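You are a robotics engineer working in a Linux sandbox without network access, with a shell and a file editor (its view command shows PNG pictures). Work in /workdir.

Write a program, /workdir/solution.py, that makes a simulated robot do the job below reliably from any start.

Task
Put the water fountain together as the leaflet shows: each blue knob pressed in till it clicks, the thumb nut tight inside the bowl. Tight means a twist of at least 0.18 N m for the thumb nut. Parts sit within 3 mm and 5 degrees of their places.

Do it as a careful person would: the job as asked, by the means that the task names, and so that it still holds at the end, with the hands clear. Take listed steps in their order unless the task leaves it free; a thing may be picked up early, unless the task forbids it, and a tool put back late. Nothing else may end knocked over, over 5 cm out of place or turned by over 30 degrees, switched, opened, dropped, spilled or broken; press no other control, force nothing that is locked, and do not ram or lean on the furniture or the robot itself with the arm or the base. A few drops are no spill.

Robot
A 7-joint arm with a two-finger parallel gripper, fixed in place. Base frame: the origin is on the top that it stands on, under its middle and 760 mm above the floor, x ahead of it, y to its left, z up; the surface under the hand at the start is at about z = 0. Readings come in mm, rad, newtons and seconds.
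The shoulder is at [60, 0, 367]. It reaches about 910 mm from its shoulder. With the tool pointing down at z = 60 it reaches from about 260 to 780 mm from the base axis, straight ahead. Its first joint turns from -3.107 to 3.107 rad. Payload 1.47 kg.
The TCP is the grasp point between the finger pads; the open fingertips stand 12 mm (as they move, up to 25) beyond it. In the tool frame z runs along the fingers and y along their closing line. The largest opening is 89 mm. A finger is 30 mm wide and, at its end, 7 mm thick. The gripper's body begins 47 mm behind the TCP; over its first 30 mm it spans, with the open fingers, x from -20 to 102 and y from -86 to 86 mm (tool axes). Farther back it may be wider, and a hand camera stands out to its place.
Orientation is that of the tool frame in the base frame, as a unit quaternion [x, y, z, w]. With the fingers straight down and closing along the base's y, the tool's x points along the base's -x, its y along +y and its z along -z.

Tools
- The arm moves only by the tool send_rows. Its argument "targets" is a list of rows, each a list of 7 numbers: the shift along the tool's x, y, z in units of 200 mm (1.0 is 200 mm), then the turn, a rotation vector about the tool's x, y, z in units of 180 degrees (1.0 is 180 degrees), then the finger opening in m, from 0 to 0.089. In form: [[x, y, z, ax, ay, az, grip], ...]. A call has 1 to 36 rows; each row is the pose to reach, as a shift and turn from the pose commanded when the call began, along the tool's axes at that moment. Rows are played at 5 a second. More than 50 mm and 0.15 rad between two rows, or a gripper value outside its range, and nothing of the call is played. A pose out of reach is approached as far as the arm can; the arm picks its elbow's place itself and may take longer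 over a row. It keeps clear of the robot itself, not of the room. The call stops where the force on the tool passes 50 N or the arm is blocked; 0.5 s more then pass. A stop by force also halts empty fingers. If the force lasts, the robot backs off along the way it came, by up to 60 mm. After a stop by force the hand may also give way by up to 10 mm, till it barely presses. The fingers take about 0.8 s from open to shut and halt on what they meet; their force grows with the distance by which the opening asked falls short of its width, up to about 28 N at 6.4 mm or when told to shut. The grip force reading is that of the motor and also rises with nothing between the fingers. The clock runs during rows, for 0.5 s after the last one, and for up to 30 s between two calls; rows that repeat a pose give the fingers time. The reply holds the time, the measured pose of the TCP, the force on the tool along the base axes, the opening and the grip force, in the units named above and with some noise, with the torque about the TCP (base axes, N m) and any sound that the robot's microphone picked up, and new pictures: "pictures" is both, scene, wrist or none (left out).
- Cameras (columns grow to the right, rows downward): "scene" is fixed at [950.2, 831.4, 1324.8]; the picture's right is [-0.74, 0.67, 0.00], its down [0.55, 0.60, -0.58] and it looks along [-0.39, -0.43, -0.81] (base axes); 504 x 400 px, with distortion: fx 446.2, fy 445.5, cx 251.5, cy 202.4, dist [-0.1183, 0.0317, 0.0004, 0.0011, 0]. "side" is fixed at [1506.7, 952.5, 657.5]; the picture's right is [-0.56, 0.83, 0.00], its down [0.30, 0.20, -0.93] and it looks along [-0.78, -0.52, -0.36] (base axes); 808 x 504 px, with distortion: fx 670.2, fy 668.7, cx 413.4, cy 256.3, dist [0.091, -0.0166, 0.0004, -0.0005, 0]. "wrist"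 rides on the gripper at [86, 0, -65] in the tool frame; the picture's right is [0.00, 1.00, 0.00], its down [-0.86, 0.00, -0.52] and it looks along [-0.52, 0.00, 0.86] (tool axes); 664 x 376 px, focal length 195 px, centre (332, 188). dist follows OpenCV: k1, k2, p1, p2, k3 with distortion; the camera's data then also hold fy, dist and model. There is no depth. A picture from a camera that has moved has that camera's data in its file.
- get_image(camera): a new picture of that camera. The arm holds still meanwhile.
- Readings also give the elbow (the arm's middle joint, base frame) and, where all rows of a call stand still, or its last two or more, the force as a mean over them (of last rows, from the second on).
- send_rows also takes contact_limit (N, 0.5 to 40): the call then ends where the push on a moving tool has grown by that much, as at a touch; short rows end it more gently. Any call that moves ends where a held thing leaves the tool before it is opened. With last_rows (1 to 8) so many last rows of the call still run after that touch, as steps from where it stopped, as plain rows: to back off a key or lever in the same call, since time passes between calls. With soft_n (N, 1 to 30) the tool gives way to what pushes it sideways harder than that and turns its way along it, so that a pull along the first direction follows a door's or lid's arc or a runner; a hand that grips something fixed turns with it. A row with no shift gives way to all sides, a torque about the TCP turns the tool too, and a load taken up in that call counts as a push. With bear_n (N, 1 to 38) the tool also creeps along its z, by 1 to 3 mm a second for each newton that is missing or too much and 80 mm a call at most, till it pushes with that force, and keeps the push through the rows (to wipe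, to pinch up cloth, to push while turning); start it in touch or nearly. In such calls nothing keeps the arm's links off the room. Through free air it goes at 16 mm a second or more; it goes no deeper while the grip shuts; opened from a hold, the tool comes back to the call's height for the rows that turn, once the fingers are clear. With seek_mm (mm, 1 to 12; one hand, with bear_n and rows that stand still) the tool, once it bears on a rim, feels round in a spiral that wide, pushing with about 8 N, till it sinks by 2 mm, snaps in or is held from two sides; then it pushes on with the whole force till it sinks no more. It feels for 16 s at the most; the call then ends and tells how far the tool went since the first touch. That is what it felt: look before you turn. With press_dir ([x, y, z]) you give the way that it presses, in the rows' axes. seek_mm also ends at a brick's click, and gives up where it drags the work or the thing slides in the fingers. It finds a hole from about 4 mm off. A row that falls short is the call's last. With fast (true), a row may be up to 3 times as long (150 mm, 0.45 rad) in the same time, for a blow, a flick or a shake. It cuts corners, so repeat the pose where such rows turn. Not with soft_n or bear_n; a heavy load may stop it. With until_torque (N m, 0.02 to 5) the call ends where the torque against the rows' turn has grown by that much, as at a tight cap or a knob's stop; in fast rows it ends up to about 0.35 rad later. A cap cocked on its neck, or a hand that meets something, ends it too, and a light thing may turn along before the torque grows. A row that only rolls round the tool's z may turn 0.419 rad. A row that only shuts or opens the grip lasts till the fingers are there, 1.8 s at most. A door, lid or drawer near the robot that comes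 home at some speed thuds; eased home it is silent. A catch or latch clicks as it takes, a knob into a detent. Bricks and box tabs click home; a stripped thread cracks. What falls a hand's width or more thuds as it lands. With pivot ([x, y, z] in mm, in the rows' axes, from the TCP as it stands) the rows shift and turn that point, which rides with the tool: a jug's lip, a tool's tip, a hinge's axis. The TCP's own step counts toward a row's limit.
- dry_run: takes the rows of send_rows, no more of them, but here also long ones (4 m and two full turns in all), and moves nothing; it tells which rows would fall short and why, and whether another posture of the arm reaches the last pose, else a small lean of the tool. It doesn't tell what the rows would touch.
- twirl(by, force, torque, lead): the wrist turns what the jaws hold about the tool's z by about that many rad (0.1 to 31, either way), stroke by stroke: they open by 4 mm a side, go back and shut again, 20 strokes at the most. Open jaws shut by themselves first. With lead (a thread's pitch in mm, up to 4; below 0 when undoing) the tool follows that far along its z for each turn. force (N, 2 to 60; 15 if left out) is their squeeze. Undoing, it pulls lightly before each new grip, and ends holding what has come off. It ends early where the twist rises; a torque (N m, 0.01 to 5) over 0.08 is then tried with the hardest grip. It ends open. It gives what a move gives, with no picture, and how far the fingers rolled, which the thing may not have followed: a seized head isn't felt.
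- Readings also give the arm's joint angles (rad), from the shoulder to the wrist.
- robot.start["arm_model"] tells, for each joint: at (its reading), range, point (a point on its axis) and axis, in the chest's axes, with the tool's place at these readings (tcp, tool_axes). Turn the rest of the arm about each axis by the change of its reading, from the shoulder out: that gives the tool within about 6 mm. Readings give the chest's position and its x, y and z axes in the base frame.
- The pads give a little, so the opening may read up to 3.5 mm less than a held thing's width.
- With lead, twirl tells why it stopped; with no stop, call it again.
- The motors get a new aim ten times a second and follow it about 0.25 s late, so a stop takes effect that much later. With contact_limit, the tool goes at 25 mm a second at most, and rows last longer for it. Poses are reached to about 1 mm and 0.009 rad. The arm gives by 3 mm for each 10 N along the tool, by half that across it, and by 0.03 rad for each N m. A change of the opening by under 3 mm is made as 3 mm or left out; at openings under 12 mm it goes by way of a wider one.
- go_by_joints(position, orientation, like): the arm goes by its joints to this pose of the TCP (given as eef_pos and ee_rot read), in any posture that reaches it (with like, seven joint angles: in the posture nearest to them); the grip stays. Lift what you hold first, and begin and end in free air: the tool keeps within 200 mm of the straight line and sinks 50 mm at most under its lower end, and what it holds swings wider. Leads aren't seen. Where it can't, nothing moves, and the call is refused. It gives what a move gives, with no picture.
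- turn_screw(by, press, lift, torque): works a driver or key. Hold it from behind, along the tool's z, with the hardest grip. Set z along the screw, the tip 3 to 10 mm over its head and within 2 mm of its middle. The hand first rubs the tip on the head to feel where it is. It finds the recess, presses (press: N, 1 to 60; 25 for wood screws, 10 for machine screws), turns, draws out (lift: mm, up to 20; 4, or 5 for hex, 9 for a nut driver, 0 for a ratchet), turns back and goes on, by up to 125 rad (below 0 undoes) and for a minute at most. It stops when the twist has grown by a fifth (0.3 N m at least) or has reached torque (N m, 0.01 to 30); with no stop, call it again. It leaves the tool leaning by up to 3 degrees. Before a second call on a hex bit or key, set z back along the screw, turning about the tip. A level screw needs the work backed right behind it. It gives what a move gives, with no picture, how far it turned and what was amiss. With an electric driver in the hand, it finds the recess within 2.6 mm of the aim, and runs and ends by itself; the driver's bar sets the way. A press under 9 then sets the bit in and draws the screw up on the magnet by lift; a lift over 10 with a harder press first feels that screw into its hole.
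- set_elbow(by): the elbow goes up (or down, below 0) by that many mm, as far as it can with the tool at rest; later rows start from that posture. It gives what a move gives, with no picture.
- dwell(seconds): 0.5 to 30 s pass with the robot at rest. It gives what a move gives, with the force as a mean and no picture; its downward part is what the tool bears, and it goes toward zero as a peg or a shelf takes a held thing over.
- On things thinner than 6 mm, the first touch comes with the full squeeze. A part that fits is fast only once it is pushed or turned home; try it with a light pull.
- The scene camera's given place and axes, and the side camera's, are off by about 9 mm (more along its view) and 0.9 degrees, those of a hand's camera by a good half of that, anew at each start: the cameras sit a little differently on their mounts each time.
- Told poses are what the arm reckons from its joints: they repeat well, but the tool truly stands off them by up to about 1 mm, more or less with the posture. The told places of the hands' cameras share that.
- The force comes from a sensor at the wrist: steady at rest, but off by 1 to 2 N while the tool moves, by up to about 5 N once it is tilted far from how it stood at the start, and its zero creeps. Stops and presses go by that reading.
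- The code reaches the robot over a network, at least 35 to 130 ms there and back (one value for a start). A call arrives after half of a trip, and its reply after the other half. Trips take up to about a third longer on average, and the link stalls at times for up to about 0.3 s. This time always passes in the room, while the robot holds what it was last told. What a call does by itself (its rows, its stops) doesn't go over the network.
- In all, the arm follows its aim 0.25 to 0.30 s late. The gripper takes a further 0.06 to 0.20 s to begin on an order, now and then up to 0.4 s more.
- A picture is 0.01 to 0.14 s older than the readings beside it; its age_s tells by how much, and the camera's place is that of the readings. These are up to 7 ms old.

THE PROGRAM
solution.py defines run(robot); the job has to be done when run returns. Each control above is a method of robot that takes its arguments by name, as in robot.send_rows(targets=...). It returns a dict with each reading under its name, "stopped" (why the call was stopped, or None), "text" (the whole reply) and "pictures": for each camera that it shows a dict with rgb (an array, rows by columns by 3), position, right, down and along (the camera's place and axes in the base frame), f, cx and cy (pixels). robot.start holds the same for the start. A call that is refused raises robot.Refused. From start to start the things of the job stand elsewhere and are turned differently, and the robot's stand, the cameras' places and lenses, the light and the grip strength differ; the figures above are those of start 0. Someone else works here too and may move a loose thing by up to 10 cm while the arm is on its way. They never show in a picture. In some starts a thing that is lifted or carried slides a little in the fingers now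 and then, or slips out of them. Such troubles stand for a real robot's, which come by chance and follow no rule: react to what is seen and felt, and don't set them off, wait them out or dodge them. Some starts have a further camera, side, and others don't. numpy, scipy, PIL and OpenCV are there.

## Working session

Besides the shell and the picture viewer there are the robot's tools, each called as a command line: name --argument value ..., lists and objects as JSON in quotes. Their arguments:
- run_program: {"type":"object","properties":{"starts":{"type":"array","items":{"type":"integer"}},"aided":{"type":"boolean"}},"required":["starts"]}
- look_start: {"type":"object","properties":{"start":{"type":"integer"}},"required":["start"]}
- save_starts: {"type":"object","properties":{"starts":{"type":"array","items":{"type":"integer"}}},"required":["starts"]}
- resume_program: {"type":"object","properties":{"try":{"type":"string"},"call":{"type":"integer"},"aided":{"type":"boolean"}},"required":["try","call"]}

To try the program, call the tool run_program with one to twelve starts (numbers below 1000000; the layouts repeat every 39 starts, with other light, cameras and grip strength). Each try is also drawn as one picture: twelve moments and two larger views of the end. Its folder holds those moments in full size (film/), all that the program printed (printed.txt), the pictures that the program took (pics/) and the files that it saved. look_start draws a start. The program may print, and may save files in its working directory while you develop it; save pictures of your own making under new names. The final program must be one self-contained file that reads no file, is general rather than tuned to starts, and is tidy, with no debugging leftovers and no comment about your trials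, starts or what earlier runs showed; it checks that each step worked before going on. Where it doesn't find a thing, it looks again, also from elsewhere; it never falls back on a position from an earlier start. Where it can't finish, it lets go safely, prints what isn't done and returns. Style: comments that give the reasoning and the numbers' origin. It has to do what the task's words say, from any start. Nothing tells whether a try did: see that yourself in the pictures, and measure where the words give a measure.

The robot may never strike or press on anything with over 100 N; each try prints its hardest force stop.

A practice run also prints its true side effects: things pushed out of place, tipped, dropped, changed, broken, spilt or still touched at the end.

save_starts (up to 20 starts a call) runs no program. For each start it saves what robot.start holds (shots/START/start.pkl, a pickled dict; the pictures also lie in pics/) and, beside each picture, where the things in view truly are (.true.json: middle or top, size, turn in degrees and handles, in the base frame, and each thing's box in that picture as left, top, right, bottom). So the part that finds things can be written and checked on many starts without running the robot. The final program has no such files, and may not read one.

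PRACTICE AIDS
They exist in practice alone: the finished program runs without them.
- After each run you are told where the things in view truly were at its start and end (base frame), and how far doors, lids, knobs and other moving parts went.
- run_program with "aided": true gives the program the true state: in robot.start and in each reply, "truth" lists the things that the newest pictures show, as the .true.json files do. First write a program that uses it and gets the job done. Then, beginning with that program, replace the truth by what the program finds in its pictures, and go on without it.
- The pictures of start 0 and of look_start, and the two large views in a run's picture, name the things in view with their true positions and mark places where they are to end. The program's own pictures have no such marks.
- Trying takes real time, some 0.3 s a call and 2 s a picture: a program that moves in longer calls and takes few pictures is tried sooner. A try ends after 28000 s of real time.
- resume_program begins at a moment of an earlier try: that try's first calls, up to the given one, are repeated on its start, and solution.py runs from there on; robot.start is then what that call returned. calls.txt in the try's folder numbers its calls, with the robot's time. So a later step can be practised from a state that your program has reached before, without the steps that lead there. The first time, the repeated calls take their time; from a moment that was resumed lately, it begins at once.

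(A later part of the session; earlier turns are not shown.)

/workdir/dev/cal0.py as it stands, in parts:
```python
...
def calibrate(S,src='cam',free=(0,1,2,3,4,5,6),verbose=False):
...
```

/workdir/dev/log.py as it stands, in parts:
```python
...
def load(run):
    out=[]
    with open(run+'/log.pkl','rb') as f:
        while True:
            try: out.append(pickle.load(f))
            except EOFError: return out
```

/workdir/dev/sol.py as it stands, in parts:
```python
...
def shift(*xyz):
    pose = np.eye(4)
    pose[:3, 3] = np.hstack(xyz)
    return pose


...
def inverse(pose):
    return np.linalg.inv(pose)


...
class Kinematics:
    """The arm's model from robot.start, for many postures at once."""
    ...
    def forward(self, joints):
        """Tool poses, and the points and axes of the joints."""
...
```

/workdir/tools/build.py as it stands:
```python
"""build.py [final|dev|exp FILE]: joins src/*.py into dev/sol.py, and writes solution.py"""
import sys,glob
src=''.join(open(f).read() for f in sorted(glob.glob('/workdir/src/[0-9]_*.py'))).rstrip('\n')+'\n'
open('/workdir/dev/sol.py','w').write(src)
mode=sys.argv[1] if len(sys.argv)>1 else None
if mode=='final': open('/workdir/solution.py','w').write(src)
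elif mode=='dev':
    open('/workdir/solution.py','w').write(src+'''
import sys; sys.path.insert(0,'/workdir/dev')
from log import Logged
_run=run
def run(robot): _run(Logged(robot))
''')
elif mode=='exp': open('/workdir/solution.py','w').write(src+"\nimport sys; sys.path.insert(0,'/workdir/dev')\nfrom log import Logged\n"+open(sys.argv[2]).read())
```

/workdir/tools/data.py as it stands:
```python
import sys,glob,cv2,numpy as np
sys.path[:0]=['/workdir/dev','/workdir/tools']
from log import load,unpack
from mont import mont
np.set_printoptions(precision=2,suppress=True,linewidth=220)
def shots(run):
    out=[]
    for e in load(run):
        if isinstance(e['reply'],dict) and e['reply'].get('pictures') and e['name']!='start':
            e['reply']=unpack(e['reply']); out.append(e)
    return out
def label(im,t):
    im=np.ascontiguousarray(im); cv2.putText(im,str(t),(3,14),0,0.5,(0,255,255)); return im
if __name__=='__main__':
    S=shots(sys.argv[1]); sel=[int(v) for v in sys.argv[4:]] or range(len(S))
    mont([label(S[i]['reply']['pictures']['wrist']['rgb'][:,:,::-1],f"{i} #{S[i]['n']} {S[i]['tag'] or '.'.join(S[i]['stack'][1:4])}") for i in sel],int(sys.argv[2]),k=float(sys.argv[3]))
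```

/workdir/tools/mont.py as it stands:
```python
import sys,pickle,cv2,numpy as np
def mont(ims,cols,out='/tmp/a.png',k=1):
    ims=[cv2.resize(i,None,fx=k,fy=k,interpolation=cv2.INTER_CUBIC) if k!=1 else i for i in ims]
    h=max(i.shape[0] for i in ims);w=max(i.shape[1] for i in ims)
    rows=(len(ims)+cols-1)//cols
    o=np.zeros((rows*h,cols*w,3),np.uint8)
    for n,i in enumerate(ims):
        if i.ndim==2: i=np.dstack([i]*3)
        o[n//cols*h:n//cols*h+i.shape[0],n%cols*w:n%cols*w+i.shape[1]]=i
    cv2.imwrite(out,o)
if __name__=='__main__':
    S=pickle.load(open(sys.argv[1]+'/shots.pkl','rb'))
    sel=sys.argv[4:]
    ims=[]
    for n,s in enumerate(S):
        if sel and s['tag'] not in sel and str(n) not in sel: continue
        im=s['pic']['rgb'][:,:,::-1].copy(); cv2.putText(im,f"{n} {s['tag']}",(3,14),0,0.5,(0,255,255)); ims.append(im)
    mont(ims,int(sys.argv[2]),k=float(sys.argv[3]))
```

View /tmp/a.png

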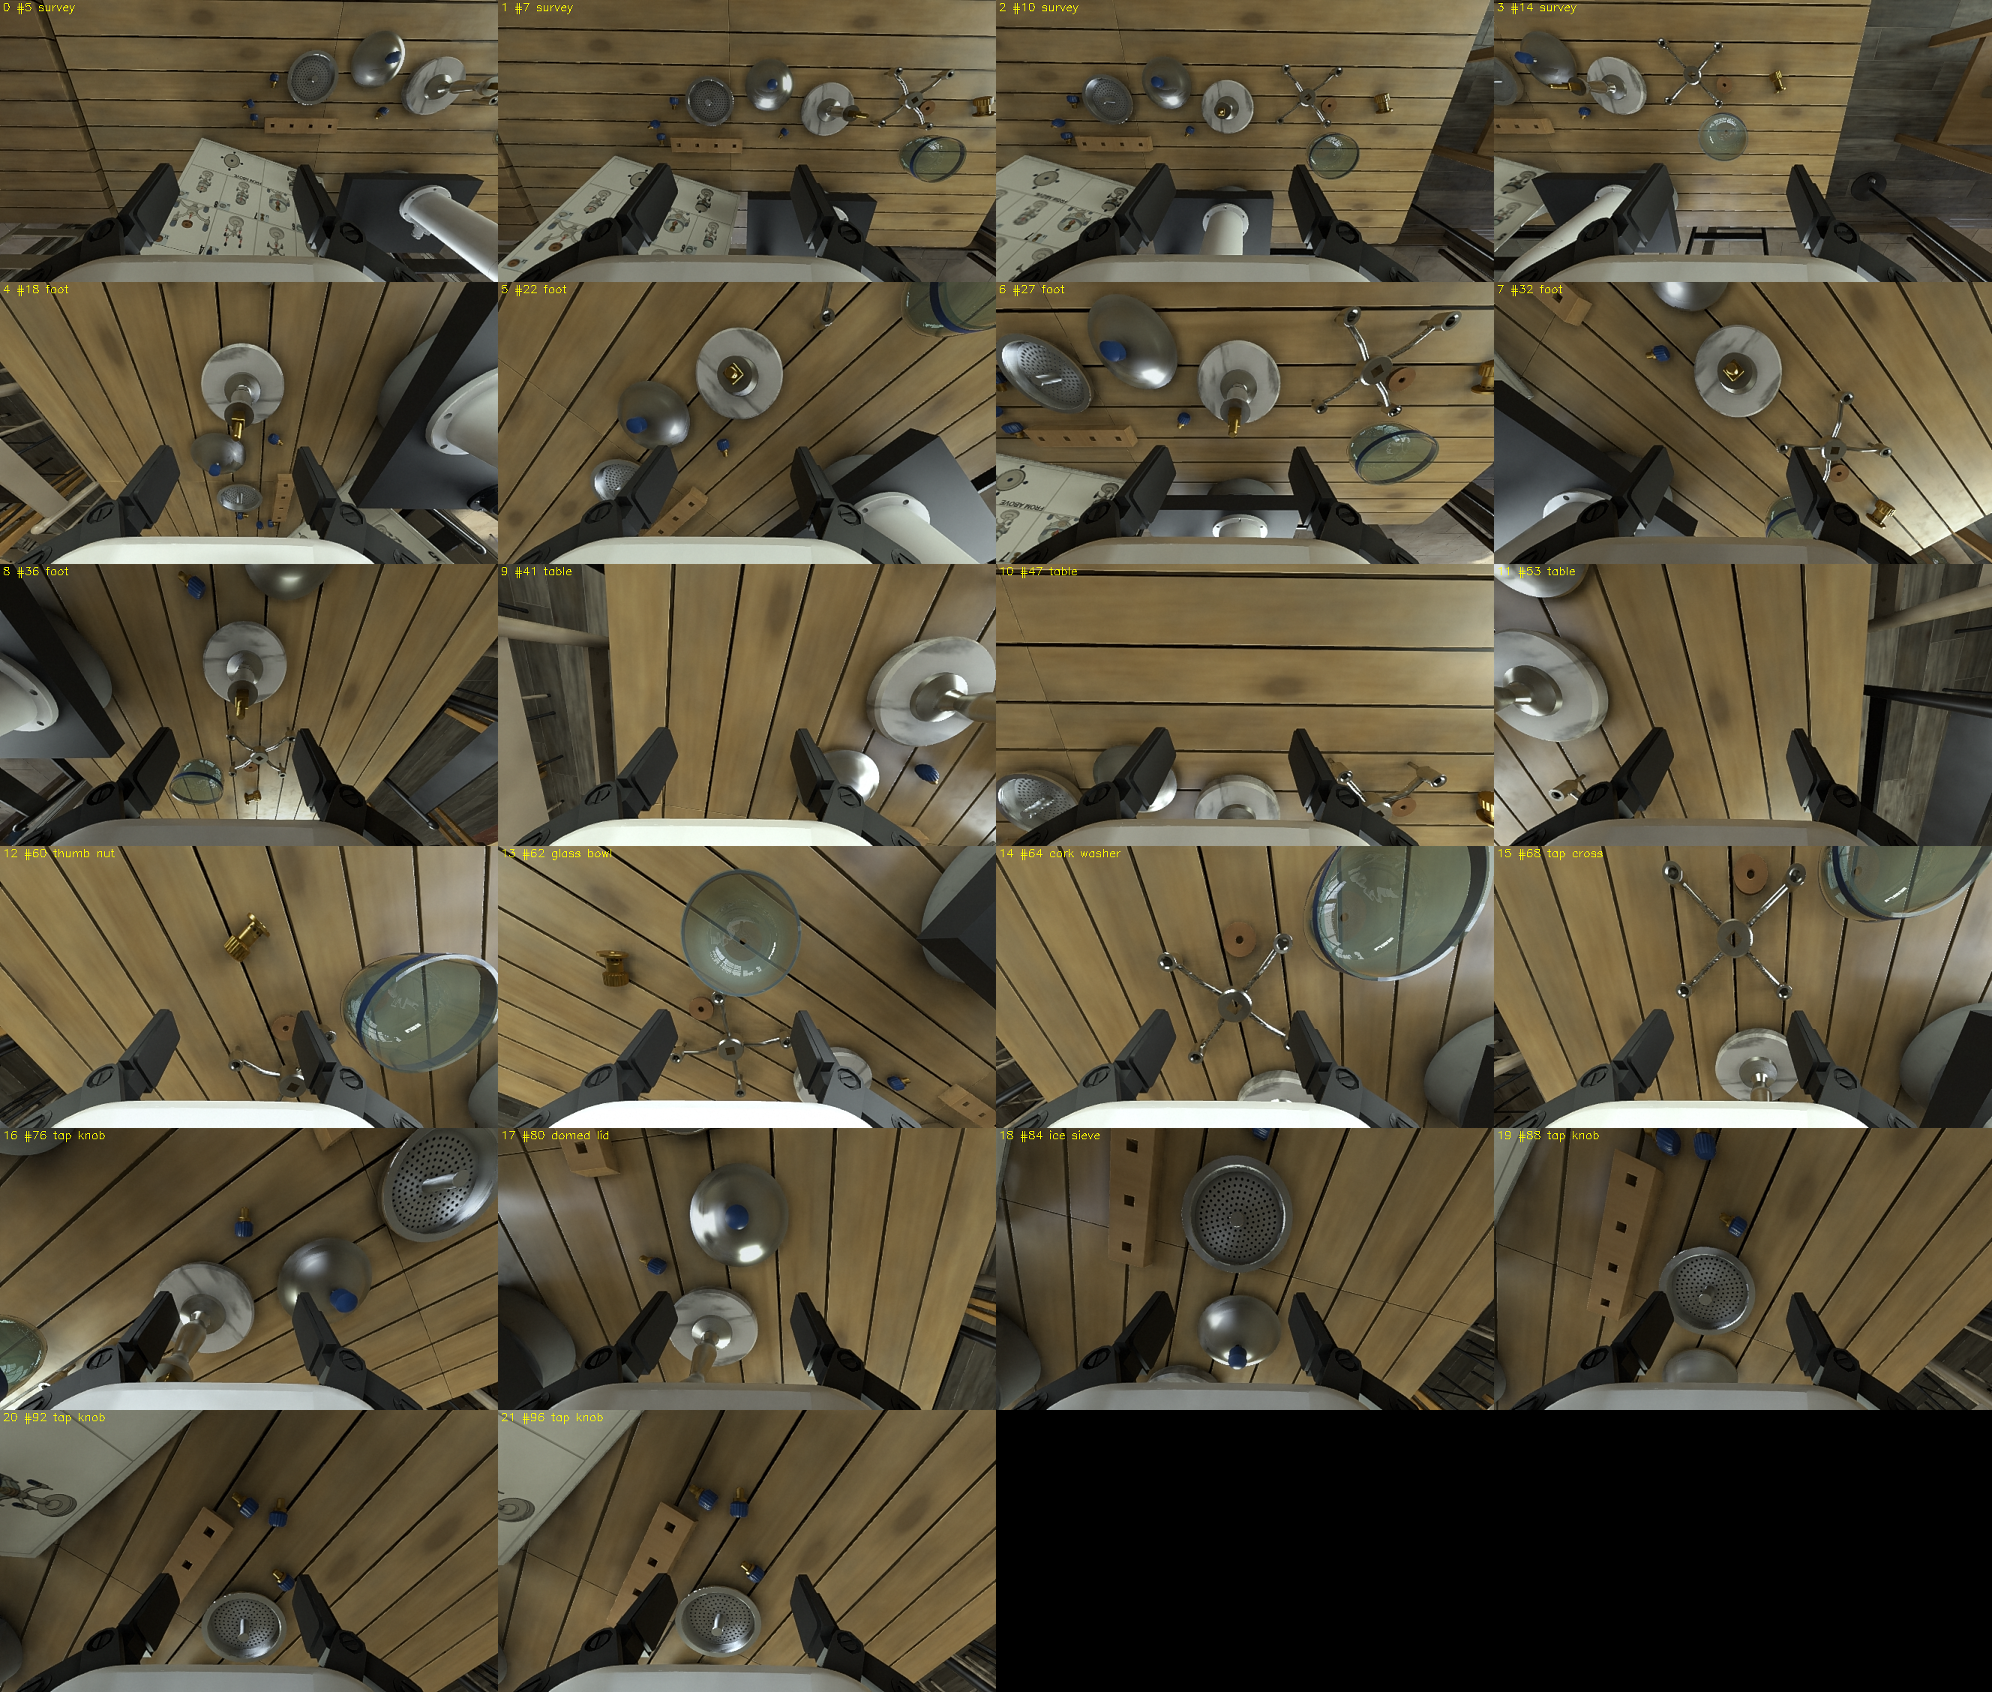

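run_program --starts '[39,40,41,42,43,45,46,48,49,50,51,52]' --aided true

```text
start 39: the program ran to its end; ended at 120 s after 90 calls; force stops 0; side effects: none; picture: runs/011_start39/film.png
truly, at the start (base frame, mm): fountain foot middle [387.0, 197.0, 80.0], turned 84.0 degrees; tap cross middle [453.0, -10.0, 19.0], turned 145.0 degrees; cork washer middle [429.0, -339.0, 4.0], turned 143.0 degrees; glass bowl middle [245.0, -130.0, 38.0], turned 90.0 degrees; ice sieve middle [381.0, 531.0, 16.0], turned 94.0 degrees; domed lid middle [430.0, 362.0, 33.0], turned 90.0 degrees; tap knob middle [258.0, 335.0, 12.0], turned 32.0 degrees; tap knob middle [329.0, 379.0, 12.0], turned 123.0 degrees; tap knob middle [270.0, 382.0, 12.0], turned 82.0 degrees; tap knob middle [269.0, 426.0, 12.0], turned -180.0 degrees; thumb nut middle [337.0, -244.0, 16.0], turned -141.0 degrees
truly, at the end (base frame, mm): fountain foot middle [387.0, 197.0, 80.0], turned 84.0 degrees; tap cross middle [453.0, -10.0, 19.0], turned 145.0 degrees; cork washer middle [429.0, -339.0, 4.0], turned 143.0 degrees; glass bowl middle [245.0, -130.0, 38.0], turned 90.0 degrees; ice sieve middle [381.0, 531.0, 16.0], turned 94.0 degrees; domed lid middle [430.0, 362.0, 33.0], turned 90.0 degrees; tap knob middle [258.0, 335.0, 12.0], turned 32.0 degrees; tap knob middle [329.0, 379.0, 12.0], turned 123.0 degrees; tap knob middle [270.0, 382.0, 12.0], turned 82.0 degrees; tap knob middle [269.0, 426.0, 12.0], turned -180.0 degrees; thumb nut middle [337.0, -244.0, 16.0], turned -141.0 degrees; knob holder middle [271.0, 544.0, 10.0], turned -178.0 degrees; leaflet middle [87.0, 621.0, 133.0], turned 81.0 degrees
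t 119.7

start 40: the program ran to its end; ended at 122 s after 91 calls; force stops 0; side effects: none; picture: runs/011_start40/film.png
truly, at the start (base frame, mm): fountain foot middle [292.0, 8.0, 80.0], turned 90.0 degrees; tap cross middle [343.0, -207.0, 19.0], turned 141.0 degrees; cork washer middle [188.0, -515.0, 4.0], turned 113.0 degrees; glass bowl middle [145.0, -330.0, 38.0], turned 90.0 degrees; ice sieve middle [271.0, 325.0, 16.0], turned 92.0 degrees; domed lid middle [330.0, 162.0, 33.0], turned 90.0 degrees; tap knob middle [155.0, 504.0, 12.0], turned 172.0 degrees; tap knob middle [232.0, 199.0, 12.0], turned 147.0 degrees; tap knob middle [231.0, 437.0, 12.0], turned 71.0 degrees; tap knob middle [164.0, 166.0, 12.0], turned 110.0 degrees; thumb nut middle [320.0, -491.0, 16.0], turned -111.0 degrees; knob holder middle [160.0, 340.0, 10.0], turned 180.0 degrees
truly, at the end (base frame, mm): fountain foot middle [292.0, 8.0, 80.0], turned 90.0 degrees; tap cross middle [343.0, -207.0, 19.0], turned 141.0 degrees; cork washer middle [188.0, -515.0, 4.0], turned 113.0 degrees; glass bowl middle [145.0, -330.0, 38.0], turned 90.0 degrees; ice sieve middle [271.0, 325.0, 16.0], turned 92.0 degrees; domed lid middle [330.0, 162.0, 33.0], turned 90.0 degrees; tap knob middle [155.0, 504.0, 12.0], turned 172.0 degrees; tap knob middle [232.0, 199.0, 12.0], turned 147.0 degrees; tap knob middle [231.0, 437.0, 12.0], turned 71.0 degrees; tap knob middle [164.0, 166.0, 12.0], turned 110.0 degrees; thumb nut middle [320.0, -491.0, 16.0], turned -111.0 degrees; knob holder middle [160.0, 340.0, 10.0], turned 180.0 degrees; leaflet middle [-56.0, 481.0, 133.0], turned 71.0 degrees
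foot a place is out of the arm's reach
foot a place is out of the arm's reach
foot a place is out of the arm's reach
t 122.0

start 41: the program ran to its end; ended at 114 s after 86 calls; force stops 0; side effects: none; picture: runs/011_start41/film.png
truly, at the start (base frame, mm): fountain foot middle [381.0, 150.0, 80.0], turned 94.0 degrees; tap cross middle [424.0, -53.0, 19.0], turned 151.0 degrees; cork washer middle [382.0, -336.0, 4.0], turned -137.0 degrees; glass bowl middle [245.0, -180.0, 38.0], turned 90.0 degrees; ice sieve middle [385.0, 475.0, 16.0], turned 90.0 degrees; domed lid middle [423.0, 323.0, 33.0], turned 94.0 degrees; tap knob middle [296.0, 346.0, 12.0], turned 47.0 degrees; tap knob middle [297.0, 298.0, 12.0], turned -175.0 degrees; tap knob middle [382.0, 591.0, 12.0], turned -15.0 degrees; tap knob middle [329.0, 579.0, 12.0], turned 14.0 degrees; thumb nut middle [232.0, -362.0, 16.0], turned 125.0 degrees
truly, at the end (base frame, mm): fountain foot middle [381.0, 150.0, 80.0], turned 94.0 degrees; tap cross middle [424.0, -53.0, 19.0], turned 151.0 degrees; cork washer middle [382.0, -336.0, 4.0], turned -137.0 degrees; glass bowl middle [245.0, -180.0, 38.0], turned 90.0 degrees; ice sieve middle [385.0, 475.0, 16.0], turned 90.0 degrees; domed lid middle [423.0, 323.0, 33.0], turned 94.0 degrees; tap knob middle [296.0, 346.0, 12.0], turned 47.0 degrees; tap knob middle [297.0, 298.0, 12.0], turned -175.0 degrees; tap knob middle [382.0, 591.0, 12.0], turned -15.0 degrees; tap knob middle [329.0, 579.0, 12.0], turned 14.0 degrees; thumb nut middle [232.0, -362.0, 16.0], turned 125.0 degrees; knob holder middle [260.0, 490.0, 10.0], turned 180.0 degrees; leaflet middle [83.0, 635.0, 133.0], turned 78.0 degrees
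foot a place is out of the arm's reach
t 114.3

start 42: the program ran to its end; ended at 120 s after 96 calls; force stops 0; side effects: none; picture: runs/011_start42/film.png
truly, at the start (base frame, mm): fountain foot middle [329.0, 147.0, 80.0], turned 88.0 degrees; tap cross middle [349.0, -55.0, 19.0], turned 139.0 degrees; cork washer middle [337.0, -320.0, 4.0], turned -113.0 degrees; glass bowl middle [229.0, -61.0, 38.0], turned 105.0 degrees; ice sieve middle [335.0, 475.0, 16.0], turned 90.0 degrees; domed lid middle [380.0, 312.0, 33.0], turned 90.0 degrees; tap knob middle [268.0, 374.0, 12.0], turned 130.0 degrees; tap knob middle [263.0, 306.0, 12.0], turned -40.0 degrees; tap knob middle [277.0, 625.0, 12.0], turned 138.0 degrees; tap knob middle [212.0, 625.0, 12.0], turned -45.0 degrees; thumb nut middle [189.0, -307.0, 16.0], turned 110.0 degrees
truly, at the end (base frame, mm): fountain foot middle [329.0, 147.0, 80.0], turned 88.0 degrees; tap cross middle [349.0, -55.0, 19.0], turned 139.0 degrees; cork washer middle [337.0, -320.0, 4.0], turned -113.0 degrees; glass bowl middle [229.0, -61.0, 38.0], turned 105.0 degrees; ice sieve middle [335.0, 475.0, 16.0], turned 90.0 degrees; domed lid middle [380.0, 312.0, 33.0], turned 90.0 degrees; tap knob middle [268.0, 374.0, 12.0], turned 130.0 degrees; tap knob middle [263.0, 306.0, 12.0], turned -40.0 degrees; tap knob middle [277.0, 625.0, 12.0], turned 138.0 degrees; tap knob middle [212.0, 625.0, 12.0], turned -45.0 degrees; thumb nut middle [189.0, -307.0, 16.0], turned 110.0 degrees; knob holder middle [210.0, 490.0, 10.0], turned 180.0 degrees; leaflet middle [3.0, 494.0, 133.0], turned 69.0 degrees
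foot a place is out of the arm's reach
t 119.6

start 43: the program ran to its end; ended at 116 s after 88 calls; force stops 0; side effects: none; picture: runs/011_start43/film.png
truly, at the start (base frame, mm): fountain foot middle [384.0, 98.0, 80.0], turned 83.0 degrees; tap cross middle [415.0, -100.0, 19.0], turned 135.0 degrees; cork washer middle [335.0, -386.0, 4.0], turned 162.0 degrees; glass bowl middle [267.0, -204.0, 38.0], turned 98.0 degrees; ice sieve middle [385.0, 425.0, 16.0], turned 90.0 degrees; domed lid middle [410.0, 266.0, 33.0], turned 96.0 degrees; tap knob middle [357.0, 564.0, 12.0], turned -2.0 degrees; tap knob middle [283.0, 612.0, 12.0], turned -47.0 degrees; tap knob middle [298.0, 426.0, 12.0], turned 14.0 degrees; tap knob middle [290.0, 223.0, 12.0], turned -22.0 degrees; thumb nut middle [384.0, -295.0, 16.0], turned -140.0 degrees; knob holder middle [260.0, 440.0, 10.0], turned 180.0 degrees; leaflet middle [66.0, 599.0, 133.0], turned 73.0 degrees
truly, at the end (base frame, mm): fountain foot middle [384.0, 98.0, 80.0], turned 83.0 degrees; tap cross middle [415.0, -100.0, 19.0], turned 135.0 degrees; cork washer middle [335.0, -386.0, 4.0], turned 162.0 degrees; glass bowl middle [267.0, -204.0, 38.0], turned 98.0 degrees; ice sieve middle [385.0, 425.0, 16.0], turned 90.0 degrees; domed lid middle [410.0, 266.0, 33.0], turned 96.0 degrees; tap knob middle [357.0, 564.0, 12.0], turned -2.0 degrees; tap knob middle [283.0, 612.0, 12.0], turned -47.0 degrees; tap knob middle [298.0, 426.0, 12.0], turned 14.0 degrees; tap knob middle [290.0, 223.0, 12.0], turned -22.0 degrees; thumb nut middle [384.0, -295.0, 16.0], turned -140.0 degrees; knob holder middle [260.0, 440.0, 10.0], turned 180.0 degrees; leaflet middle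 [66.0, 599.0, 133.0], turned 73.0 degrees
foot a place is out of the arm's reach
t 116.5

start 45: the program ran to its end; ended at 119 s after 92 calls; force stops 0; side effects: none; picture: runs/011_start45/film.png
truly, at the start (base frame, mm): fountain foot middle [350.0, 140.0, 80.0], turned 90.0 degrees; tap cross middle [396.0, -71.0, 19.0], turned 134.0 degrees; cork washer middle [312.0, -77.0, 4.0], turned 64.0 degrees; glass bowl middle [195.0, -180.0, 38.0], turned 90.0 degrees; ice sieve middle [323.0, 459.0, 16.0], turned 84.0 degrees; domed lid middle [368.0, 296.0, 33.0], turned 89.0 degrees; tap knob middle [261.0, 320.0, 12.0], turned 99.0 degrees; tap knob middle [352.0, 582.0, 12.0], turned -36.0 degrees; tap knob middle [250.0, 651.0, 12.0], turned -86.0 degrees; tap knob middle [299.0, 621.0, 12.0], turned -36.0 degrees; thumb nut middle [287.0, -300.0, 16.0], turned 66.0 degrees
truly, at the end (base frame, mm): fountain foot middle [350.0, 140.0, 80.0], turned 90.0 degrees; tap cross middle [396.0, -71.0, 19.0], turned 134.0 degrees; cork washer middle [312.0, -77.0, 4.0], turned 64.0 degrees; glass bowl middle [195.0, -180.0, 38.0], turned 90.0 degrees; ice sieve middle [323.0, 459.0, 16.0], turned 84.0 degrees; domed lid middle [368.0, 296.0, 33.0], turned 89.0 degrees; tap knob middle [261.0, 320.0, 12.0], turned 99.0 degrees; tap knob middle [352.0, 582.0, 12.0], turned -36.0 degrees; tap knob middle [250.0, 651.0, 12.0], turned -86.0 degrees; tap knob middle [299.0, 621.0, 12.0], turned -36.0 degrees; thumb nut middle [287.0, -300.0, 16.0], turned 66.0 degrees; knob holder middle [210.0, 490.0, 10.0], turned 180.0 degrees; leaflet middle [-11.0, 590.0, 133.0], turned 70.0 degrees
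foot a place is out of the arm's reach
t 119.3

start 46: the program ran to its end; ended at 124 s after 90 calls; force stops 0; side effects: none; picture: runs/011_start46/film.png
truly, at the start (base frame, mm): fountain foot middle [350.0, -10.0, 80.0], turned 90.0 degrees; tap cross middle [382.0, -220.0, 19.0], turned 144.0 degrees; cork washer middle [320.0, -324.0, 4.0], turned 62.0 degrees; glass bowl middle [195.0, -330.0, 38.0], turned 90.0 degrees; ice sieve middle [335.0, 325.0, 16.0], turned 90.0 degrees; domed lid middle [349.0, 165.0, 33.0], turned 84.0 degrees; tap knob middle [229.0, 137.0, 12.0], turned 128.0 degrees; tap knob middle [251.0, 454.0, 12.0], turned -98.0 degrees; tap knob middle [291.0, 415.0, 12.0], turned -169.0 degrees; tap knob middle [215.0, 214.0, 12.0], turned -174.0 degrees; thumb nut middle [257.0, -467.0, 16.0], turned -60.0 degrees
truly, at the end (base frame, mm): fountain foot middle [350.0, -10.0, 80.0], turned 90.0 degrees; tap cross middle [382.0, -220.0, 19.0], turned 144.0 degrees; cork washer middle [320.0, -324.0, 4.0], turned 62.0 degrees; glass bowl middle [195.0, -330.0, 38.0], turned 90.0 degrees; ice sieve middle [335.0, 325.0, 16.0], turned 90.0 degrees; domed lid middle [418.0, 151.0, 33.0], turned 84.0 degrees; tap knob middle [229.0, 137.0, 12.0], turned 128.0 degrees; tap knob middle [251.0, 454.0, 12.0], turned -98.0 degrees; tap knob middle [291.0, 415.0, 12.0], turned -169.0 degrees; tap knob middle [215.0, 214.0, 12.0], turned -174.0 degrees; thumb nut middle [257.0, -467.0, 16.0], turned -60.0 degrees; knob holder middle [210.0, 340.0, 10.0], turned 180.0 degrees; leaflet middle [-3.0, 454.0, 133.0], turned 69.0 degrees
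foot the arm has no clear way
foot a place is out of the arm's reach
t 124.3

start 48: the program ran to its end; ended at 113 s after 94 calls; force stops 0; side effects: none; picture: runs/011_start48/film.png
truly, at the start (base frame, mm): fountain foot middle [372.0, 48.0, 80.0], turned 92.0 degrees; tap cross middle [390.0, -165.0, 19.0], turned 137.0 degrees; cork washer middle [473.0, -494.0, 4.0], turned 137.0 degrees; glass bowl middle [253.0, -256.0, 38.0], turned 84.0 degrees; ice sieve middle [385.0, 375.0, 16.0], turned 90.0 degrees; domed lid middle [430.0, 212.0, 33.0], turned 90.0 degrees; tap knob middle [311.0, 272.0, 12.0], turned 127.0 degrees; tap knob middle [269.0, 225.0, 12.0], turned 64.0 degrees; tap knob middle [260.0, 551.0, 12.0], turned 84.0 degrees; tap knob middle [319.0, 477.0, 12.0], turned 65.0 degrees; thumb nut middle [259.0, -410.0, 16.0], turned 124.0 degrees; knob holder middle [260.0, 390.0, 10.0], turned 180.0 degrees
truly, at the end (base frame, mm): fountain foot middle [372.0, 48.0, 80.0], turned 92.0 degrees; tap cross middle [390.0, -165.0, 19.0], turned 137.0 degrees; cork washer middle [473.0, -494.0, 4.0], turned 137.0 degrees; glass bowl middle [253.0, -256.0, 38.0], turned 84.0 degrees; ice sieve middle [385.0, 375.0, 16.0], turned 90.0 degrees; domed lid middle [430.0, 212.0, 33.0], turned 90.0 degrees; tap knob middle [311.0, 272.0, 12.0], turned 127.0 degrees; tap knob middle [269.0, 225.0, 12.0], turned 64.0 degrees; tap knob middle [260.0, 551.0, 12.0], turned 84.0 degrees; tap knob middle [319.0, 477.0, 12.0], turned 65.0 degrees; thumb nut middle [259.0, -410.0, 16.0], turned 124.0 degrees; knob holder middle [260.0, 390.0, 10.0], turned 180.0 degrees; leaflet middle [53.0, 481.0, 133.0], turned 69.0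 degrees
foot a place is out of the arm's reach
t 112.7

start 49: the program ran to its end; ended at 121 s after 96 calls; force stops 0; side effects: none; picture: runs/011_start49/film.png
truly, at the start (base frame, mm): fountain foot middle [350.0, 90.0, 80.0], turned 90.0 degrees; tap cross middle [365.0, -100.0, 19.0], turned 135.0 degrees; cork washer middle [199.0, -326.0, 4.0], turned -160.0 degrees; glass bowl middle [232.0, -197.0, 38.0], turned 102.0 degrees; ice sieve middle [335.0, 425.0, 16.0], turned 90.0 degrees; domed lid middle [374.0, 254.0, 33.0], turned 91.0 degrees; tap knob middle [251.0, 607.0, 12.0], turned -99.0 degrees; tap knob middle [205.0, 179.0, 12.0], turned 179.0 degrees; tap knob middle [277.0, 303.0, 11.0], turned -24.0 degrees; tap knob middle [319.0, 542.0, 12.0], turned 138.0 degrees; thumb nut middle [361.0, -390.0, 16.0], turned -89.0 degrees
truly, at the end (base frame, mm): fountain foot middle [350.0, 90.0, 80.0], turned 90.0 degrees; tap cross middle [365.0, -100.0, 19.0], turned 135.0 degrees; cork washer middle [199.0, -326.0, 4.0], turned -160.0 degrees; glass bowl middle [232.0, -197.0, 38.0], turned 102.0 degrees; ice sieve middle [335.0, 425.0, 16.0], turned 90.0 degrees; domed lid middle [374.0, 254.0, 33.0], turned 91.0 degrees; tap knob middle [251.0, 607.0, 12.0], turned -99.0 degrees; tap knob middle [205.0, 179.0, 12.0], turned 179.0 degrees; tap knob middle [277.0, 303.0, 11.0], turned -24.0 degrees; tap knob middle [319.0, 542.0, 12.0], turned 138.0 degrees; thumb nut middle [361.0, -390.0, 16.0], turned -89.0 degrees; knob holder middle [224.0, 415.0, 10.0], turned -173.0 degrees; leaflet middle [21.0, 578.0, 133.0], turned 74.0 degrees
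foot a place is out of the arm's reach
t 121.0

start 50: the program ran to its end; ended at 131 s after 97 calls; force stops 0; side effects: none; picture: runs/011_start50/film.png
truly, at the start (base frame, mm): fountain foot middle [380.0, 199.0, 80.0], turned 96.0 degrees; tap cross middle [415.0, 0.0, 19.0], turned 135.0 degrees; cork washer middle [382.0, -325.0, 4.0], turned -110.0 degrees; glass bowl middle [245.0, -130.0, 38.0], turned 90.0 degrees; ice sieve middle [385.0, 525.0, 16.0], turned 90.0 degrees; domed lid middle [425.0, 375.0, 33.0], turned 91.0 degrees; tap knob middle [318.0, 366.0, 12.0], turned 95.0 degrees; tap knob middle [402.0, 632.0, 12.0], turned 19.0 degrees; tap knob middle [262.0, 346.0, 12.0], turned 7.0 degrees; tap knob middle [299.0, 665.0, 12.0], turned -169.0 degrees; thumb nut middle [349.0, -195.0, 16.0], turned -146.0 degrees; knob holder middle [260.0, 540.0, 10.0], turned 180.0 degrees; leaflet middle [109.0, 582.0, 133.0], turned 87.0 degrees
truly, at the end (base frame, mm): fountain foot middle [380.0, 199.0, 80.0], turned 96.0 degrees; tap cross middle [415.0, 0.0, 19.0], turned 135.0 degrees; cork washer middle [382.0, -325.0, 4.0], turned -110.0 degrees; glass bowl middle [245.0, -130.0, 38.0], turned 90.0 degrees; ice sieve middle [385.0, 525.0, 16.0], turned 90.0 degrees; domed lid middle [425.0, 375.0, 33.0], turned 91.0 degrees; tap knob middle [318.0, 366.0, 12.0], turned 95.0 degrees; tap knob middle [402.0, 632.0, 12.0], turned 19.0 degrees; tap knob middle [262.0, 346.0, 12.0], turned 7.0 degrees; tap knob middle [299.0, 665.0, 12.0], turned -169.0 degrees; thumb nut middle [349.0, -195.0, 16.0], turned -146.0 degrees; knob holder middle [260.0, 540.0, 10.0], turned 180.0 degrees; leaflet middle [109.0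, 582.0, 133.0], turned 87.0 degrees
t 131.0

start 51: the program ran to its end; ended at 110 s after 88 calls; force stops 0; side effects: none; picture: runs/011_start51/film.png
truly, at the start (base frame, mm): fountain foot middle [394.0, 103.0, 80.0], turned 92.0 degrees; tap cross middle [475.0, -128.0, 19.0], turned 153.0 degrees; cork washer middle [271.0, -183.0, 4.0], turned 99.0 degrees; glass bowl middle [261.0, -357.0, 38.0], turned 11.0 degrees; ice sieve middle [368.0, 450.0, 16.0], turned 94.0 degrees; domed lid middle [430.0, 262.0, 33.0], turned 90.0 degrees; tap knob middle [334.0, 331.0, 12.0], turned 70.0 degrees; tap knob middle [256.0, 293.0, 12.0], turned 66.0 degrees; tap knob middle [359.0, 566.0, 12.0], turned -8.0 degrees; tap knob middle [312.0, 591.0, 12.0], turned -7.0 degrees; thumb nut middle [394.0, -345.0, 16.0], turned -19.0 degrees
truly, at the end (base frame, mm): fountain foot middle [394.0, 103.0, 80.0], turned 92.0 degrees; tap cross middle [475.0, -128.0, 19.0], turned 153.0 degrees; cork washer middle [271.0, -183.0, 4.0], turned 99.0 degrees; glass bowl middle [261.0, -357.0, 38.0], turned 11.0 degrees; ice sieve middle [368.0, 450.0, 16.0], turned 94.0 degrees; domed lid middle [430.0, 262.0, 33.0], turned 90.0 degrees; tap knob middle [334.0, 331.0, 12.0], turned 70.0 degrees; tap knob middle [256.0, 293.0, 12.0], turned 66.0 degrees; tap knob middle [359.0, 566.0, 12.0], turned -8.0 degrees; tap knob middle [312.0, 591.0, 12.0], turned -7.0 degrees; thumb nut middle [394.0, -345.0, 16.0], turned -19.0 degrees; knob holder middle [260.0, 440.0, 10.0], turned 180.0 degrees; leaflet middle [43.0, 526.0, 133.0], turned 70.0 degrees
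foot a place is out of the arm's reach
t 110.2

start 52: the program ran to its end; ended at 117 s after 90 calls; force stops 0; side effects: none; picture: runs/011_start52/film.png
truly, at the start (base frame, mm): fountain foot middle [400.0, 90.0, 80.0], turned 90.0 degrees; tap cross middle [431.0, -126.0, 19.0], turned 129.0 degrees; cork washer middle [234.0, -339.0, 4.0], turned 75.0 degrees; glass bowl middle [245.0, -230.0, 38.0], turned 90.0 degrees; ice sieve middle [385.0, 425.0, 16.0], turned 90.0 degrees; domed lid middle [430.0, 262.0, 33.0], turned 90.0 degrees; tap knob middle [287.0, 613.0, 12.0], turned 13.0 degrees; tap knob middle [321.0, 219.0, 12.0], turned -25.0 degrees; tap knob middle [264.0, 449.0, 25.0], turned 95.0 degrees; tap knob middle [319.0, 567.0, 12.0], turned -159.0 degrees; thumb nut middle [381.0, -326.0, 16.0], turned 89.0 degrees; leaflet middle [55.0, 541.0, 133.0], turned 69.0 degrees; knob holder middle [267.0, 422.0, 10.0], turned -175.0 degrees
truly, at the end (base frame, mm): fountain foot middle [400.0, 90.0, 80.0], turned 90.0 degrees; tap cross middle [431.0, -126.0, 19.0], turned 129.0 degrees; cork washer middle [234.0, -339.0, 4.0], turned 75.0 degrees; glass bowl middle [245.0, -230.0, 38.0], turned 90.0 degrees; ice sieve middle [385.0, 425.0, 16.0], turned 90.0 degrees; domed lid middle [430.0, 262.0, 33.0], turned 90.0 degrees; tap knob middle [287.0, 613.0, 12.0], turned 13.0 degrees; tap knob middle [321.0, 219.0, 12.0], turned -25.0 degrees; tap knob middle [264.0, 449.0, 25.0], turned 95.0 degrees; tap knob middle [319.0, 567.0, 12.0], turned -159.0 degrees; thumb nut middle [381.0, -326.0, 16.0], turned 89.0 degrees; knob holder middle [267.0, 422.0, 10.0], turned -175.0 degrees; leaflet middle [55.0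, 541.0, 133.0], turned 69.0 degrees
foot a place is out of the arm's reach
t 116.8
```

```bash
cd /workdir
cat > /tmp/t.py <<'E'
import sys; sys.path.insert(0,'/workdir/tools')
from data import *
from sol import *
for e in shots('runs/011_start46'):
    r=e['reply']; print(e['n'],e['tag'],r['t'],r['eef_pos'],[t['centre'] for t in r['truth'] if 'lid' in t['name']])
import cal0,pickle
out={}
for run in sorted(glob.glob('runs/01[01]_*')):
    S=[]
    for e in shots(run):
        r=e['reply']
        if e['tag'] in('survey','foot','table'): S.append(dict(pic={**r['pictures']['wrist'],'position':np.array(r['pictures']['wrist']['position'])},p=np.array(r['eef_pos']),R=Rotation.from_quat(r['ee_rot']).as_matrix()))
    s=S[0]; print(run,(s['pic']['position']-s['p'])@s['R'],np.array(s['pic']['along'])@s['R'],s['pic']['f'],end=' ')
    import io,contextlib
    b=io.StringIO()
    with contextlib.redirect_stdout(b): th,_,_=cal0.calibrate(S,free=range(6))
    print(th[:6],b.getvalue().split('\n')[1]); out[run]=th[:6]
pickle.dump(out,open('dev/ref_mount.pkl','wb'))
E
python /tmp/t.py
```

```text
6 survey 9.2 [299.0, -329.8, 349.0] [[349.0, 165.0, 33.0]]
10 survey 15.0 [332.9, -39.7, 345.6] [[349.0, 165.0, 33.0]]
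13 survey 18.9 [333.2, 230.2, 345.0] [[349.0, 165.0, 33.0]]
15 survey 23.0 [289.2, 500.5, 348.8] [[349.0, 165.0, 33.0]]
18 foot 28.6 [346.9, -8.2, 199.9] [[349.0, 165.0, 33.0]]
22 foot 32.9 [301.7, 40.2, 185.6] [[349.0, 165.0, 33.0]]
27 foot 39.4 [346.9, -7.5, 200.6] [[349.0, 165.0, 33.0]]
30 foot 43.8 [347.1, -7.7, 200.1] [[349.0, 165.0, 33.0]]
35 table 51.9 [608.3, 57.0, 115.3] [[349.0, 165.0, 33.0]]
41 table 59.5 [552.5, -7.7, 115.0] [[349.0, 165.0, 33.0]]
47 table 67.1 [607.6, -73.5, 115.0] [[349.0, 165.0, 33.0]]
54 thumb nut 77.3 [296.1, -414.7, 115.4] [[349.0, 165.0, 33.0]]
56 glass bowl 79.6 [255.1, -303.2, 150.0] [[349.0, 165.0, 33.0]]
58 cork washer 81.8 [346.6, -261.7, 114.8] [[349.0, 165.0, 33.0]]
62 tap cross 87.4 [388.0, -151.6, 131.3] [[349.0, 165.0, 33.0]]
70 tap knob 100.0 [292.4, 109.2, 115.1] [[418.0, 151.0, 33.0]]
74 domed lid 104.7 [380.0, 103.4, 130.8] [[418.0, 151.0, 33.0]]
78 tap knob 109.7 [281.9, 206.9, 114.5] [[418.0, 151.0, 33.0]]
82 ice sieve 115.0 [353.9, 261.2, 116.6] [[418.0, 151.0, 33.0]]
86 tap knob 119.8 [323.1, 360.7, 115.2] [[418.0, 151.0, 33.0]]
90 tap knob 124.3 [286.3, 400.8, 115.6] [[418.0, 151.0, 33.0]]
runs/010_start44 [ 86.2     0.489 -64.778] [-0.516  0.002  0.856] 195.3 [ 9.842  4.787  1.7    4.416 -0.598 -0.68 ] [-0.0, -0.01, -0.02, -0.15, 0.12, -0.04, -0.02, 0.03, -0.02, 0.27, 0.01, -0.11, -0.12]
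runs/010_start47 [ 87.363   0.8   -63.712] [-0.517 -0.001  0.856] 195.3 [ 8.989  7.34  -1.525  0.748  1.199 -3.382] [-0.22, 0.1, 0.13, -0.26, 0.06, 0.0, 0.02, -0.02, 0.06, -0.05, -0.0, -0.05]
runs/010_start66 [ 86.683   0.264 -64.366] [-0.518 -0.002  0.855] 195.3 [ 2.94  -4.341  2.58  -0.081  1.543  2.172] [0.07, -0.19, 0.17, -0.03, -0.05, 0.09, -0.11, -0.12, 0.21, 0.24, -0.01, -0.03, -0.14]
runs/011_start39 [ 86.961   0.094 -64.513] [-0.517  0.001  0.856] 195.3 [ 1.917  0.64   4.885  0.556 -2.061  1.195] [-0.12, 0.1, 0.05, -0.19, -0.02, 0.03, 0.13, -0.19, 0.14, 0.09, -0.02, -0.04, -0.05]
runs/011_start40 [ 86.061   0.251 -64.804] [-0.518 -0.002  0.855] 195.3 [-5.514  0.921 -2.358  2.601  0.461  1.815] [-0.29, 0.18, 0.13, -0.24, 0.03, -0.02, 0.1, -0.06, -0.01, -0.13]
runs/011_start41 [ 86.104   0.458 -64.636] [-0.516  0.     0.857] 195.3 [ 1.153 -0.647  7.319 -1.793 -0.728 -3.438] [-0.15, 0.14, 0.01, -0.1, 0.0, 0.05, -0.06, -0.02, 0.11, -0.04, 0.0, -0.08]
runs/011_start42 [ 86.214  -0.597 -64.566] [-0.516 -0.001  0.856] 195.3 [-2.066 -0.005 -1.065 -0.113  2.498 -0.846] [0.04, -0.2, 0.39, -0.25, -0.1, 0.07, 0.07, -0.35, 0.3, -0.09, -0.01, 0.0]
runs/011_start43 [ 86.671  -0.005 -64.413] [-0.516  0.001  0.857] 195.3 [-1.328 -7.294  2.147  0.742  2.756  2.825] [-0.16, 0.08, 0.13, -0.14, 0.04, 0.03, 0.02, 0.01, -0.04, -0.03, -0.05, 0.03]
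runs/011_start45 [ 86.68    0.641 -64.529] [-0.517  0.001  0.856] 195.3 [-6.001  3.035 -9.496 -0.659 -0.736 -0.064] [0.01, -0.11, 0.22, -0.23, -0.07, 0.08, 0.04, -0.11, 0.08, -0.01, -0.05, 0.01]
runs/011_start46 [ 86.615  -0.352 -64.629] [-0.515  0.001  0.857] 195.3 [-2.791 -1.448  3.098 -0.575  0.89  -1.867] [0.29, -0.12, -0.14, 0.25, 0.09, -0.2, 0.08, -0.09, 0.05, 0.07, 0.04]
runs/011_start48 [ 86.452   0.164 -64.722] [-0.517  0.001  0.856] 195.3 [-3.565  3.593  0.176 -1.017 -0.711  0.696] [0.02, -0.03, 0.03, -0.03, 0.03, 0.07, 0.05, -0.1, -0.02, -0.05, -0.04, 0.14]
runs/011_start49 [ 85.874   0.41  -64.993] [-0.516  0.002  0.856] 195.3 [ 6.169 -2.492 -2.976 -0.188 -4.693  2.99 ] [0.06, 0.11, -0.26, 0.29, 0.06, -0.27, -0.08, 0.22, -0.15, 0.1, 0.05, -0.11]
runs/011_start50 [ 86.895  -0.347 -64.584] [-0.518  0.001  0.855] 195.3 [-5.485 -0.896  1.316  2.394 -3.172 -4.276] [-0.35, 0.27, 0.15, -0.28, -0.06, 0.09, 0.19, -0.07, 0.12, -0.38, -0.12, 0.11, 0.01]
runs/011_start51 [ 85.953  -0.395 -64.874] [-0.516 -0.001  0.856] 195.3 [-2.469  0.86   5.649 -0.174  1.395 -2.629] [0.18, -0.22, 0.15, -0.05, -0.17, 0.19, -0.05, -0.15, 0.12, 0.03, -0.04, 0.07]
runs/011_start52 [ 85.912  -0.589 -64.876] [-0.515  0.001  0.857] 195.3 [-0.964 -2.974 -6.363  1.84  -0.629 -2.418] [0.01, 0.08, -0.19, 0.12, -0.1, 0.04, 0.02, -0.04, 0.03, 0.1, -0.03, 0.03]
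```

```bash
cd /workdir; cat > /tmp/t.py <<'E'
import sys; sys.path.insert(0,'/workdir/tools')
from data import *
from sol import *
NOMR=np.array([[0,1,0],[-.8557,0,-.5175],[-.5175,0,.8557]]).T
def P(r):
    T=shift(r['eef_pos']); T[:3,:3]=Rotation.from_quat(r['ee_rot']).as_matrix(); return T
def rv(R): return Rotation.from_matrix(R).as_rotvec()*300
for run in ['runs/010_start47','runs/011_start50']:
    L=load(run); K=Kinematics(L[0]['reply'])
    for a,b in list(zip(L,L[1:]))[:70]:
        r=b['reply']
        if isinstance(r,dict) and r['pictures']:
            p=r['pictures']['wrist']; T=P(r); A=P(a['reply']); F=K.forward(r['joint angles'])[0][0]
            C=shift(p['position']); C[:3,:3]=np.array([p['right'],p['down'],p['along']]).T
            Tc=C@inverse(np.block([[NOMR,np.array([[86.2],[0],[-64.6]])],[0,0,0,1]]))
            print(b['tag'][:6],a['name'][:4],'prev',A[:3,3]-T[:3,3],rv(A[:3,:3]@T[:3,:3].T),'cam',Tc[:3,3]-T[:3,3],rv(Tc[:3,:3]@T[:3,:3].T),'fk',F[:3,3]-T[:3,3],rv(F[:3,:3]@T[:3,:3].T))
    print(r['ee_rot'],r['joint angles'],r['eef_pos'])
E
python /tmp/t.py
```

```text
survey go_b prev [ 0.1  0.1 -0.1] [ 0.12  0.   -1.19] cam [ 1.4  -0.74 -0.71] [ 0.37 -0.33  0.14] fk [-0.1  -0.61  0.28] [ 0.14  0.24 -0.37]
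survey go_b prev [-0.1  0.1  0. ] [0.6  0.   0.08] cam [ 1.62 -0.22 -0.35] [ 0.14 -0.49  0.23] fk [-0.5   0.4  -0.18] [-0.14  0.07  0.26]
survey go_b prev [-0.3 -0.4 -0.2] [ 1.19 -0.59  0.15] cam [ 1.55 -0.36 -0.16] [ 0.57 -0.45  0.3 ] fk [0.48 0.05 1.03] [ 0.68 -0.92 -0.2 ]
survey send prev [ 1.3  0.4 -0.2] [0. 0. 0.] cam [ 1.72 -0.44 -0.29] [ 0.07 -0.44  0.5 ] fk [0.06 0.08 0.16] [-0.07 -0.1   0.28]
foot go_b prev [0.1 0.  0.1] [-0.43 -0.42 -0.  ] cam [ 0.65 -1.43 -0.42] [-0.1  -0.69 -0.13] fk [-0.23 -0.13 -0.02] [-0.16 -0.21 -0.4 ]
foot send prev [-0.1  0.  -0.4] [-0.87  1.01 -0.17] cam [ 1.53 -0.84 -0.19] [-0.33 -0.47  0.04] fk [0.06 0.17 0.44] [-0.26 -0.21 -0.07]
foot send prev [ 0.1  0.1 -0.4] [0.01 0.6  0.  ] cam [ 1.58 -0.03 -1.08] [0.08 0.11 0.44] fk [-0.25  0.43 -0.08] [-0.    0.41  0.47]
foot send prev [ 0.2 -0.2 -0.1] [0. 0. 0.] cam [ 1.57  0.34 -0.19] [ 0.22 -0.37  0.25] fk [-0.45 -0.01 -0.02] [-0.07  0.22  0.04]
foot send prev [0.2 0.  0.1] [0. 0. 0.] cam [ 0.59  0.61 -0.45] [ 0.22 -0.6   0.57] fk [-0.84 -0.36 -0.17] [ 0.1   0.27 -0.74]
table go_b prev [ 0.  -0.1 -0.1] [ 0.01 -0.11 -0.84] cam [ 0.64 -1.38 -0.46] [-0.07 -0.5   0.14] fk [-0.08 -0.16  0.39] [-0.29 -0.29 -0.25]
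table send prev [ 0.3 -0.1 -0.2] [0. 0. 0.] cam [ 1.67 -0.23 -0.39] [-0.28 -0.08  0.54] fk [-0.23  0.48  0.14] [-0.53  0.36  0.89]
table send prev [ 0.7 -0.2  0.5] [0. 0. 0.] cam [ 0.87  0.62 -0.29] [ 0.2  -0.39  0.04] fk [-0.07  0.43  0.53] [ 0.21 -0.05 -0.58]
thumb  send prev [ 0.2 -0.3  0.2] [0. 0. 0.] cam [ 0.18 -1.22 -0.42] [ 0.1  -0.39  0.44] fk [-0.26  0.02  0.33] [-0.03  0.    0.6 ]
glass  go_b prev [-0.5  0.4  0.1] [ 0.11 -0.67 -0.72] cam [-0.23 -0.75  0.  ] [ 0.37 -0.07  0.39] fk [-0.09  0.32  0.3 ] [0.27 0.04 0.34]
cork w go_b prev [ 0.3  0.4 -0.2] [0.07 0.16 1.3 ] cam [ 0.4  -1.35 -0.25] [-0.05 -0.67  0.58] fk [-0.28 -0.49  0.19] [-0.15 -0.34 -0.32]
tap cr send prev [ 0.2 -0.1  0. ] [0. 0. 0.] cam [ 0.6  -1.4  -0.41] [-0.24  0.    0.08] fk [0.48 0.14 0.46] [-0.53  0.01  0.23]
[0.92, -0.382, 0.021, 0.091] [-0.297, -0.176, 0.082, 2.635, -0.274, 0.693, 0.782] [398.5, -104.5, 202.9]
survey go_b prev [-0.3 -0.2 -0.5] [-0.53  0.6  -0.66] cam [0.6  0.27 0.19] [-0.43  0.28 -0.2 ] fk [-1.17 -0.01 -0.43] [-0.66  0.82  0.42]
survey go_b prev [ 0.2 -0.7  0. ] [1.19 0.   0.15] cam [ 0.71 -0.12 -0.31] [-0.03 -0.07 -0.19] fk [-0.16 -0.6  -0.87] [-0.08  0.77 -0.5 ]
survey go_b prev [ 0.1 -0.4 -0.4] [ 1.27 -0.   -0.44] cam [ 0.86  0.11 -0.01] [ 0.2   0.32 -0.47] fk [ 0.54 -0.11  0.42] [ 0.18  0.1  -0.42]
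survey send prev [ 0.1  0.4 -0.1] [0. 0. 0.] cam [ 0.98  0.17 -0.27] [-0.39 -0.21 -0.49] fk [ 0.08  0.53 -0.39] [-0.06 -0.11 -0.01]
foot go_b prev [-0.3  0.3  0. ] [0. 0. 0.] cam [ 0.69 -0.01 -0.  ] [-0.4   0.3  -0.31] fk [ 0.32 -0.19 -0.44] [-0.03  0.52 -0.4 ]
foot go_b prev [-0.2  0.1  0.1] [-0.29 -1.17  1.2 ] cam [0.64 0.11 0.02] [-0.18 -0.45 -0.39] fk [0.34 0.39 0.23] [ 0.32 -0.43  0.06]
foot go_b prev [-0.1  0.3  0.2] [0. 0. 0.] cam [0.37 0.13 0.03] [-0.3  -0.01 -0.21] fk [-0.47  0.13 -0.57] [-0.41  0.24  0.55]
foot go_b prev [ 0.  -0.1  0.1] [ 0.42 -0.53  0.32] cam [0.81 0.37 0.3 ] [ 0.15 -0.05 -0.05] fk [ 0.18 -0.18  0.22] [ 0.43  0.17 -0.58]
foot go_b prev [ 0.1  0.1 -0.3] [-0.53  0.29  1.34] cam [ 0.61  0.33 -0.  ] [-0.03  0.22  0.25] fk [0.22 0.32 0.12] [0.12 0.06 0.35]
foot send prev [ 0.2 -0.4 -0.2] [0. 0. 0.] cam [0.73 0.08 0.01] [-0.43 -0.15 -0.27] fk [0.14 0.45 0.41] [ 0.1  -0.29 -0.02]
table send prev [ 0.   0.1 -0.3] [-0.51  0.32 -0.44] cam [ 0.64  0.19 -0.19] [-0.27 -0.14 -0.7 ] fk [ 0.47 -0.28 -0.05] [-0.13 -0.18 -0.43]
table send prev [0.3 0.5 0.3] [0. 0. 0.] cam [0.55 0.11 0.03] [-0.06 -0.58 -0.35] fk [ 0.12 -0.99 -0.69] [-0.3  -0.16 -0.45]
table send prev [0.3 0.  0.2] [ 0.38 -0.46 -0.05] cam [ 0.55 -0.01  0.15] [ 0.11 -0.19 -0.24] fk [ 0.07  0.18 -0.31] [-0.02 -0.11  0.15]
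cork w send prev [ 0.5 -0.2  0.1] [0. 0. 0.] cam [ 0.69 -0.26  0.14] [-0.32  0.46 -0.47] fk [ 0.23 -0.09  0.14] [-0.04  0.41  0.12]
thumb  send prev [ 0.7 -1.   0.2] [0. 0. 0.] cam [ 0.5  -0.14 -0.12] [ 0.01 -0.21 -0.08] fk [ 0.2  -0.25 -0.08] [ 0.33 -0.37 -0.42]
glass  go_b prev [ 0.4 -0.3  0.3] [-0.51 -0.8  -0.61] cam [ 0.43 -0.13  0.22] [-0.04  0.16 -0.55] fk [ 0.49 -0.62  0.4 ] [-0.12 -0.32 -0.35]
[0.699, 0.704, 0.092, -0.092] [-0.204, 0.112, -0.07, 2.566, 0.478, 0.592, -2.267] [414.7, -66.0, 130.1]
```

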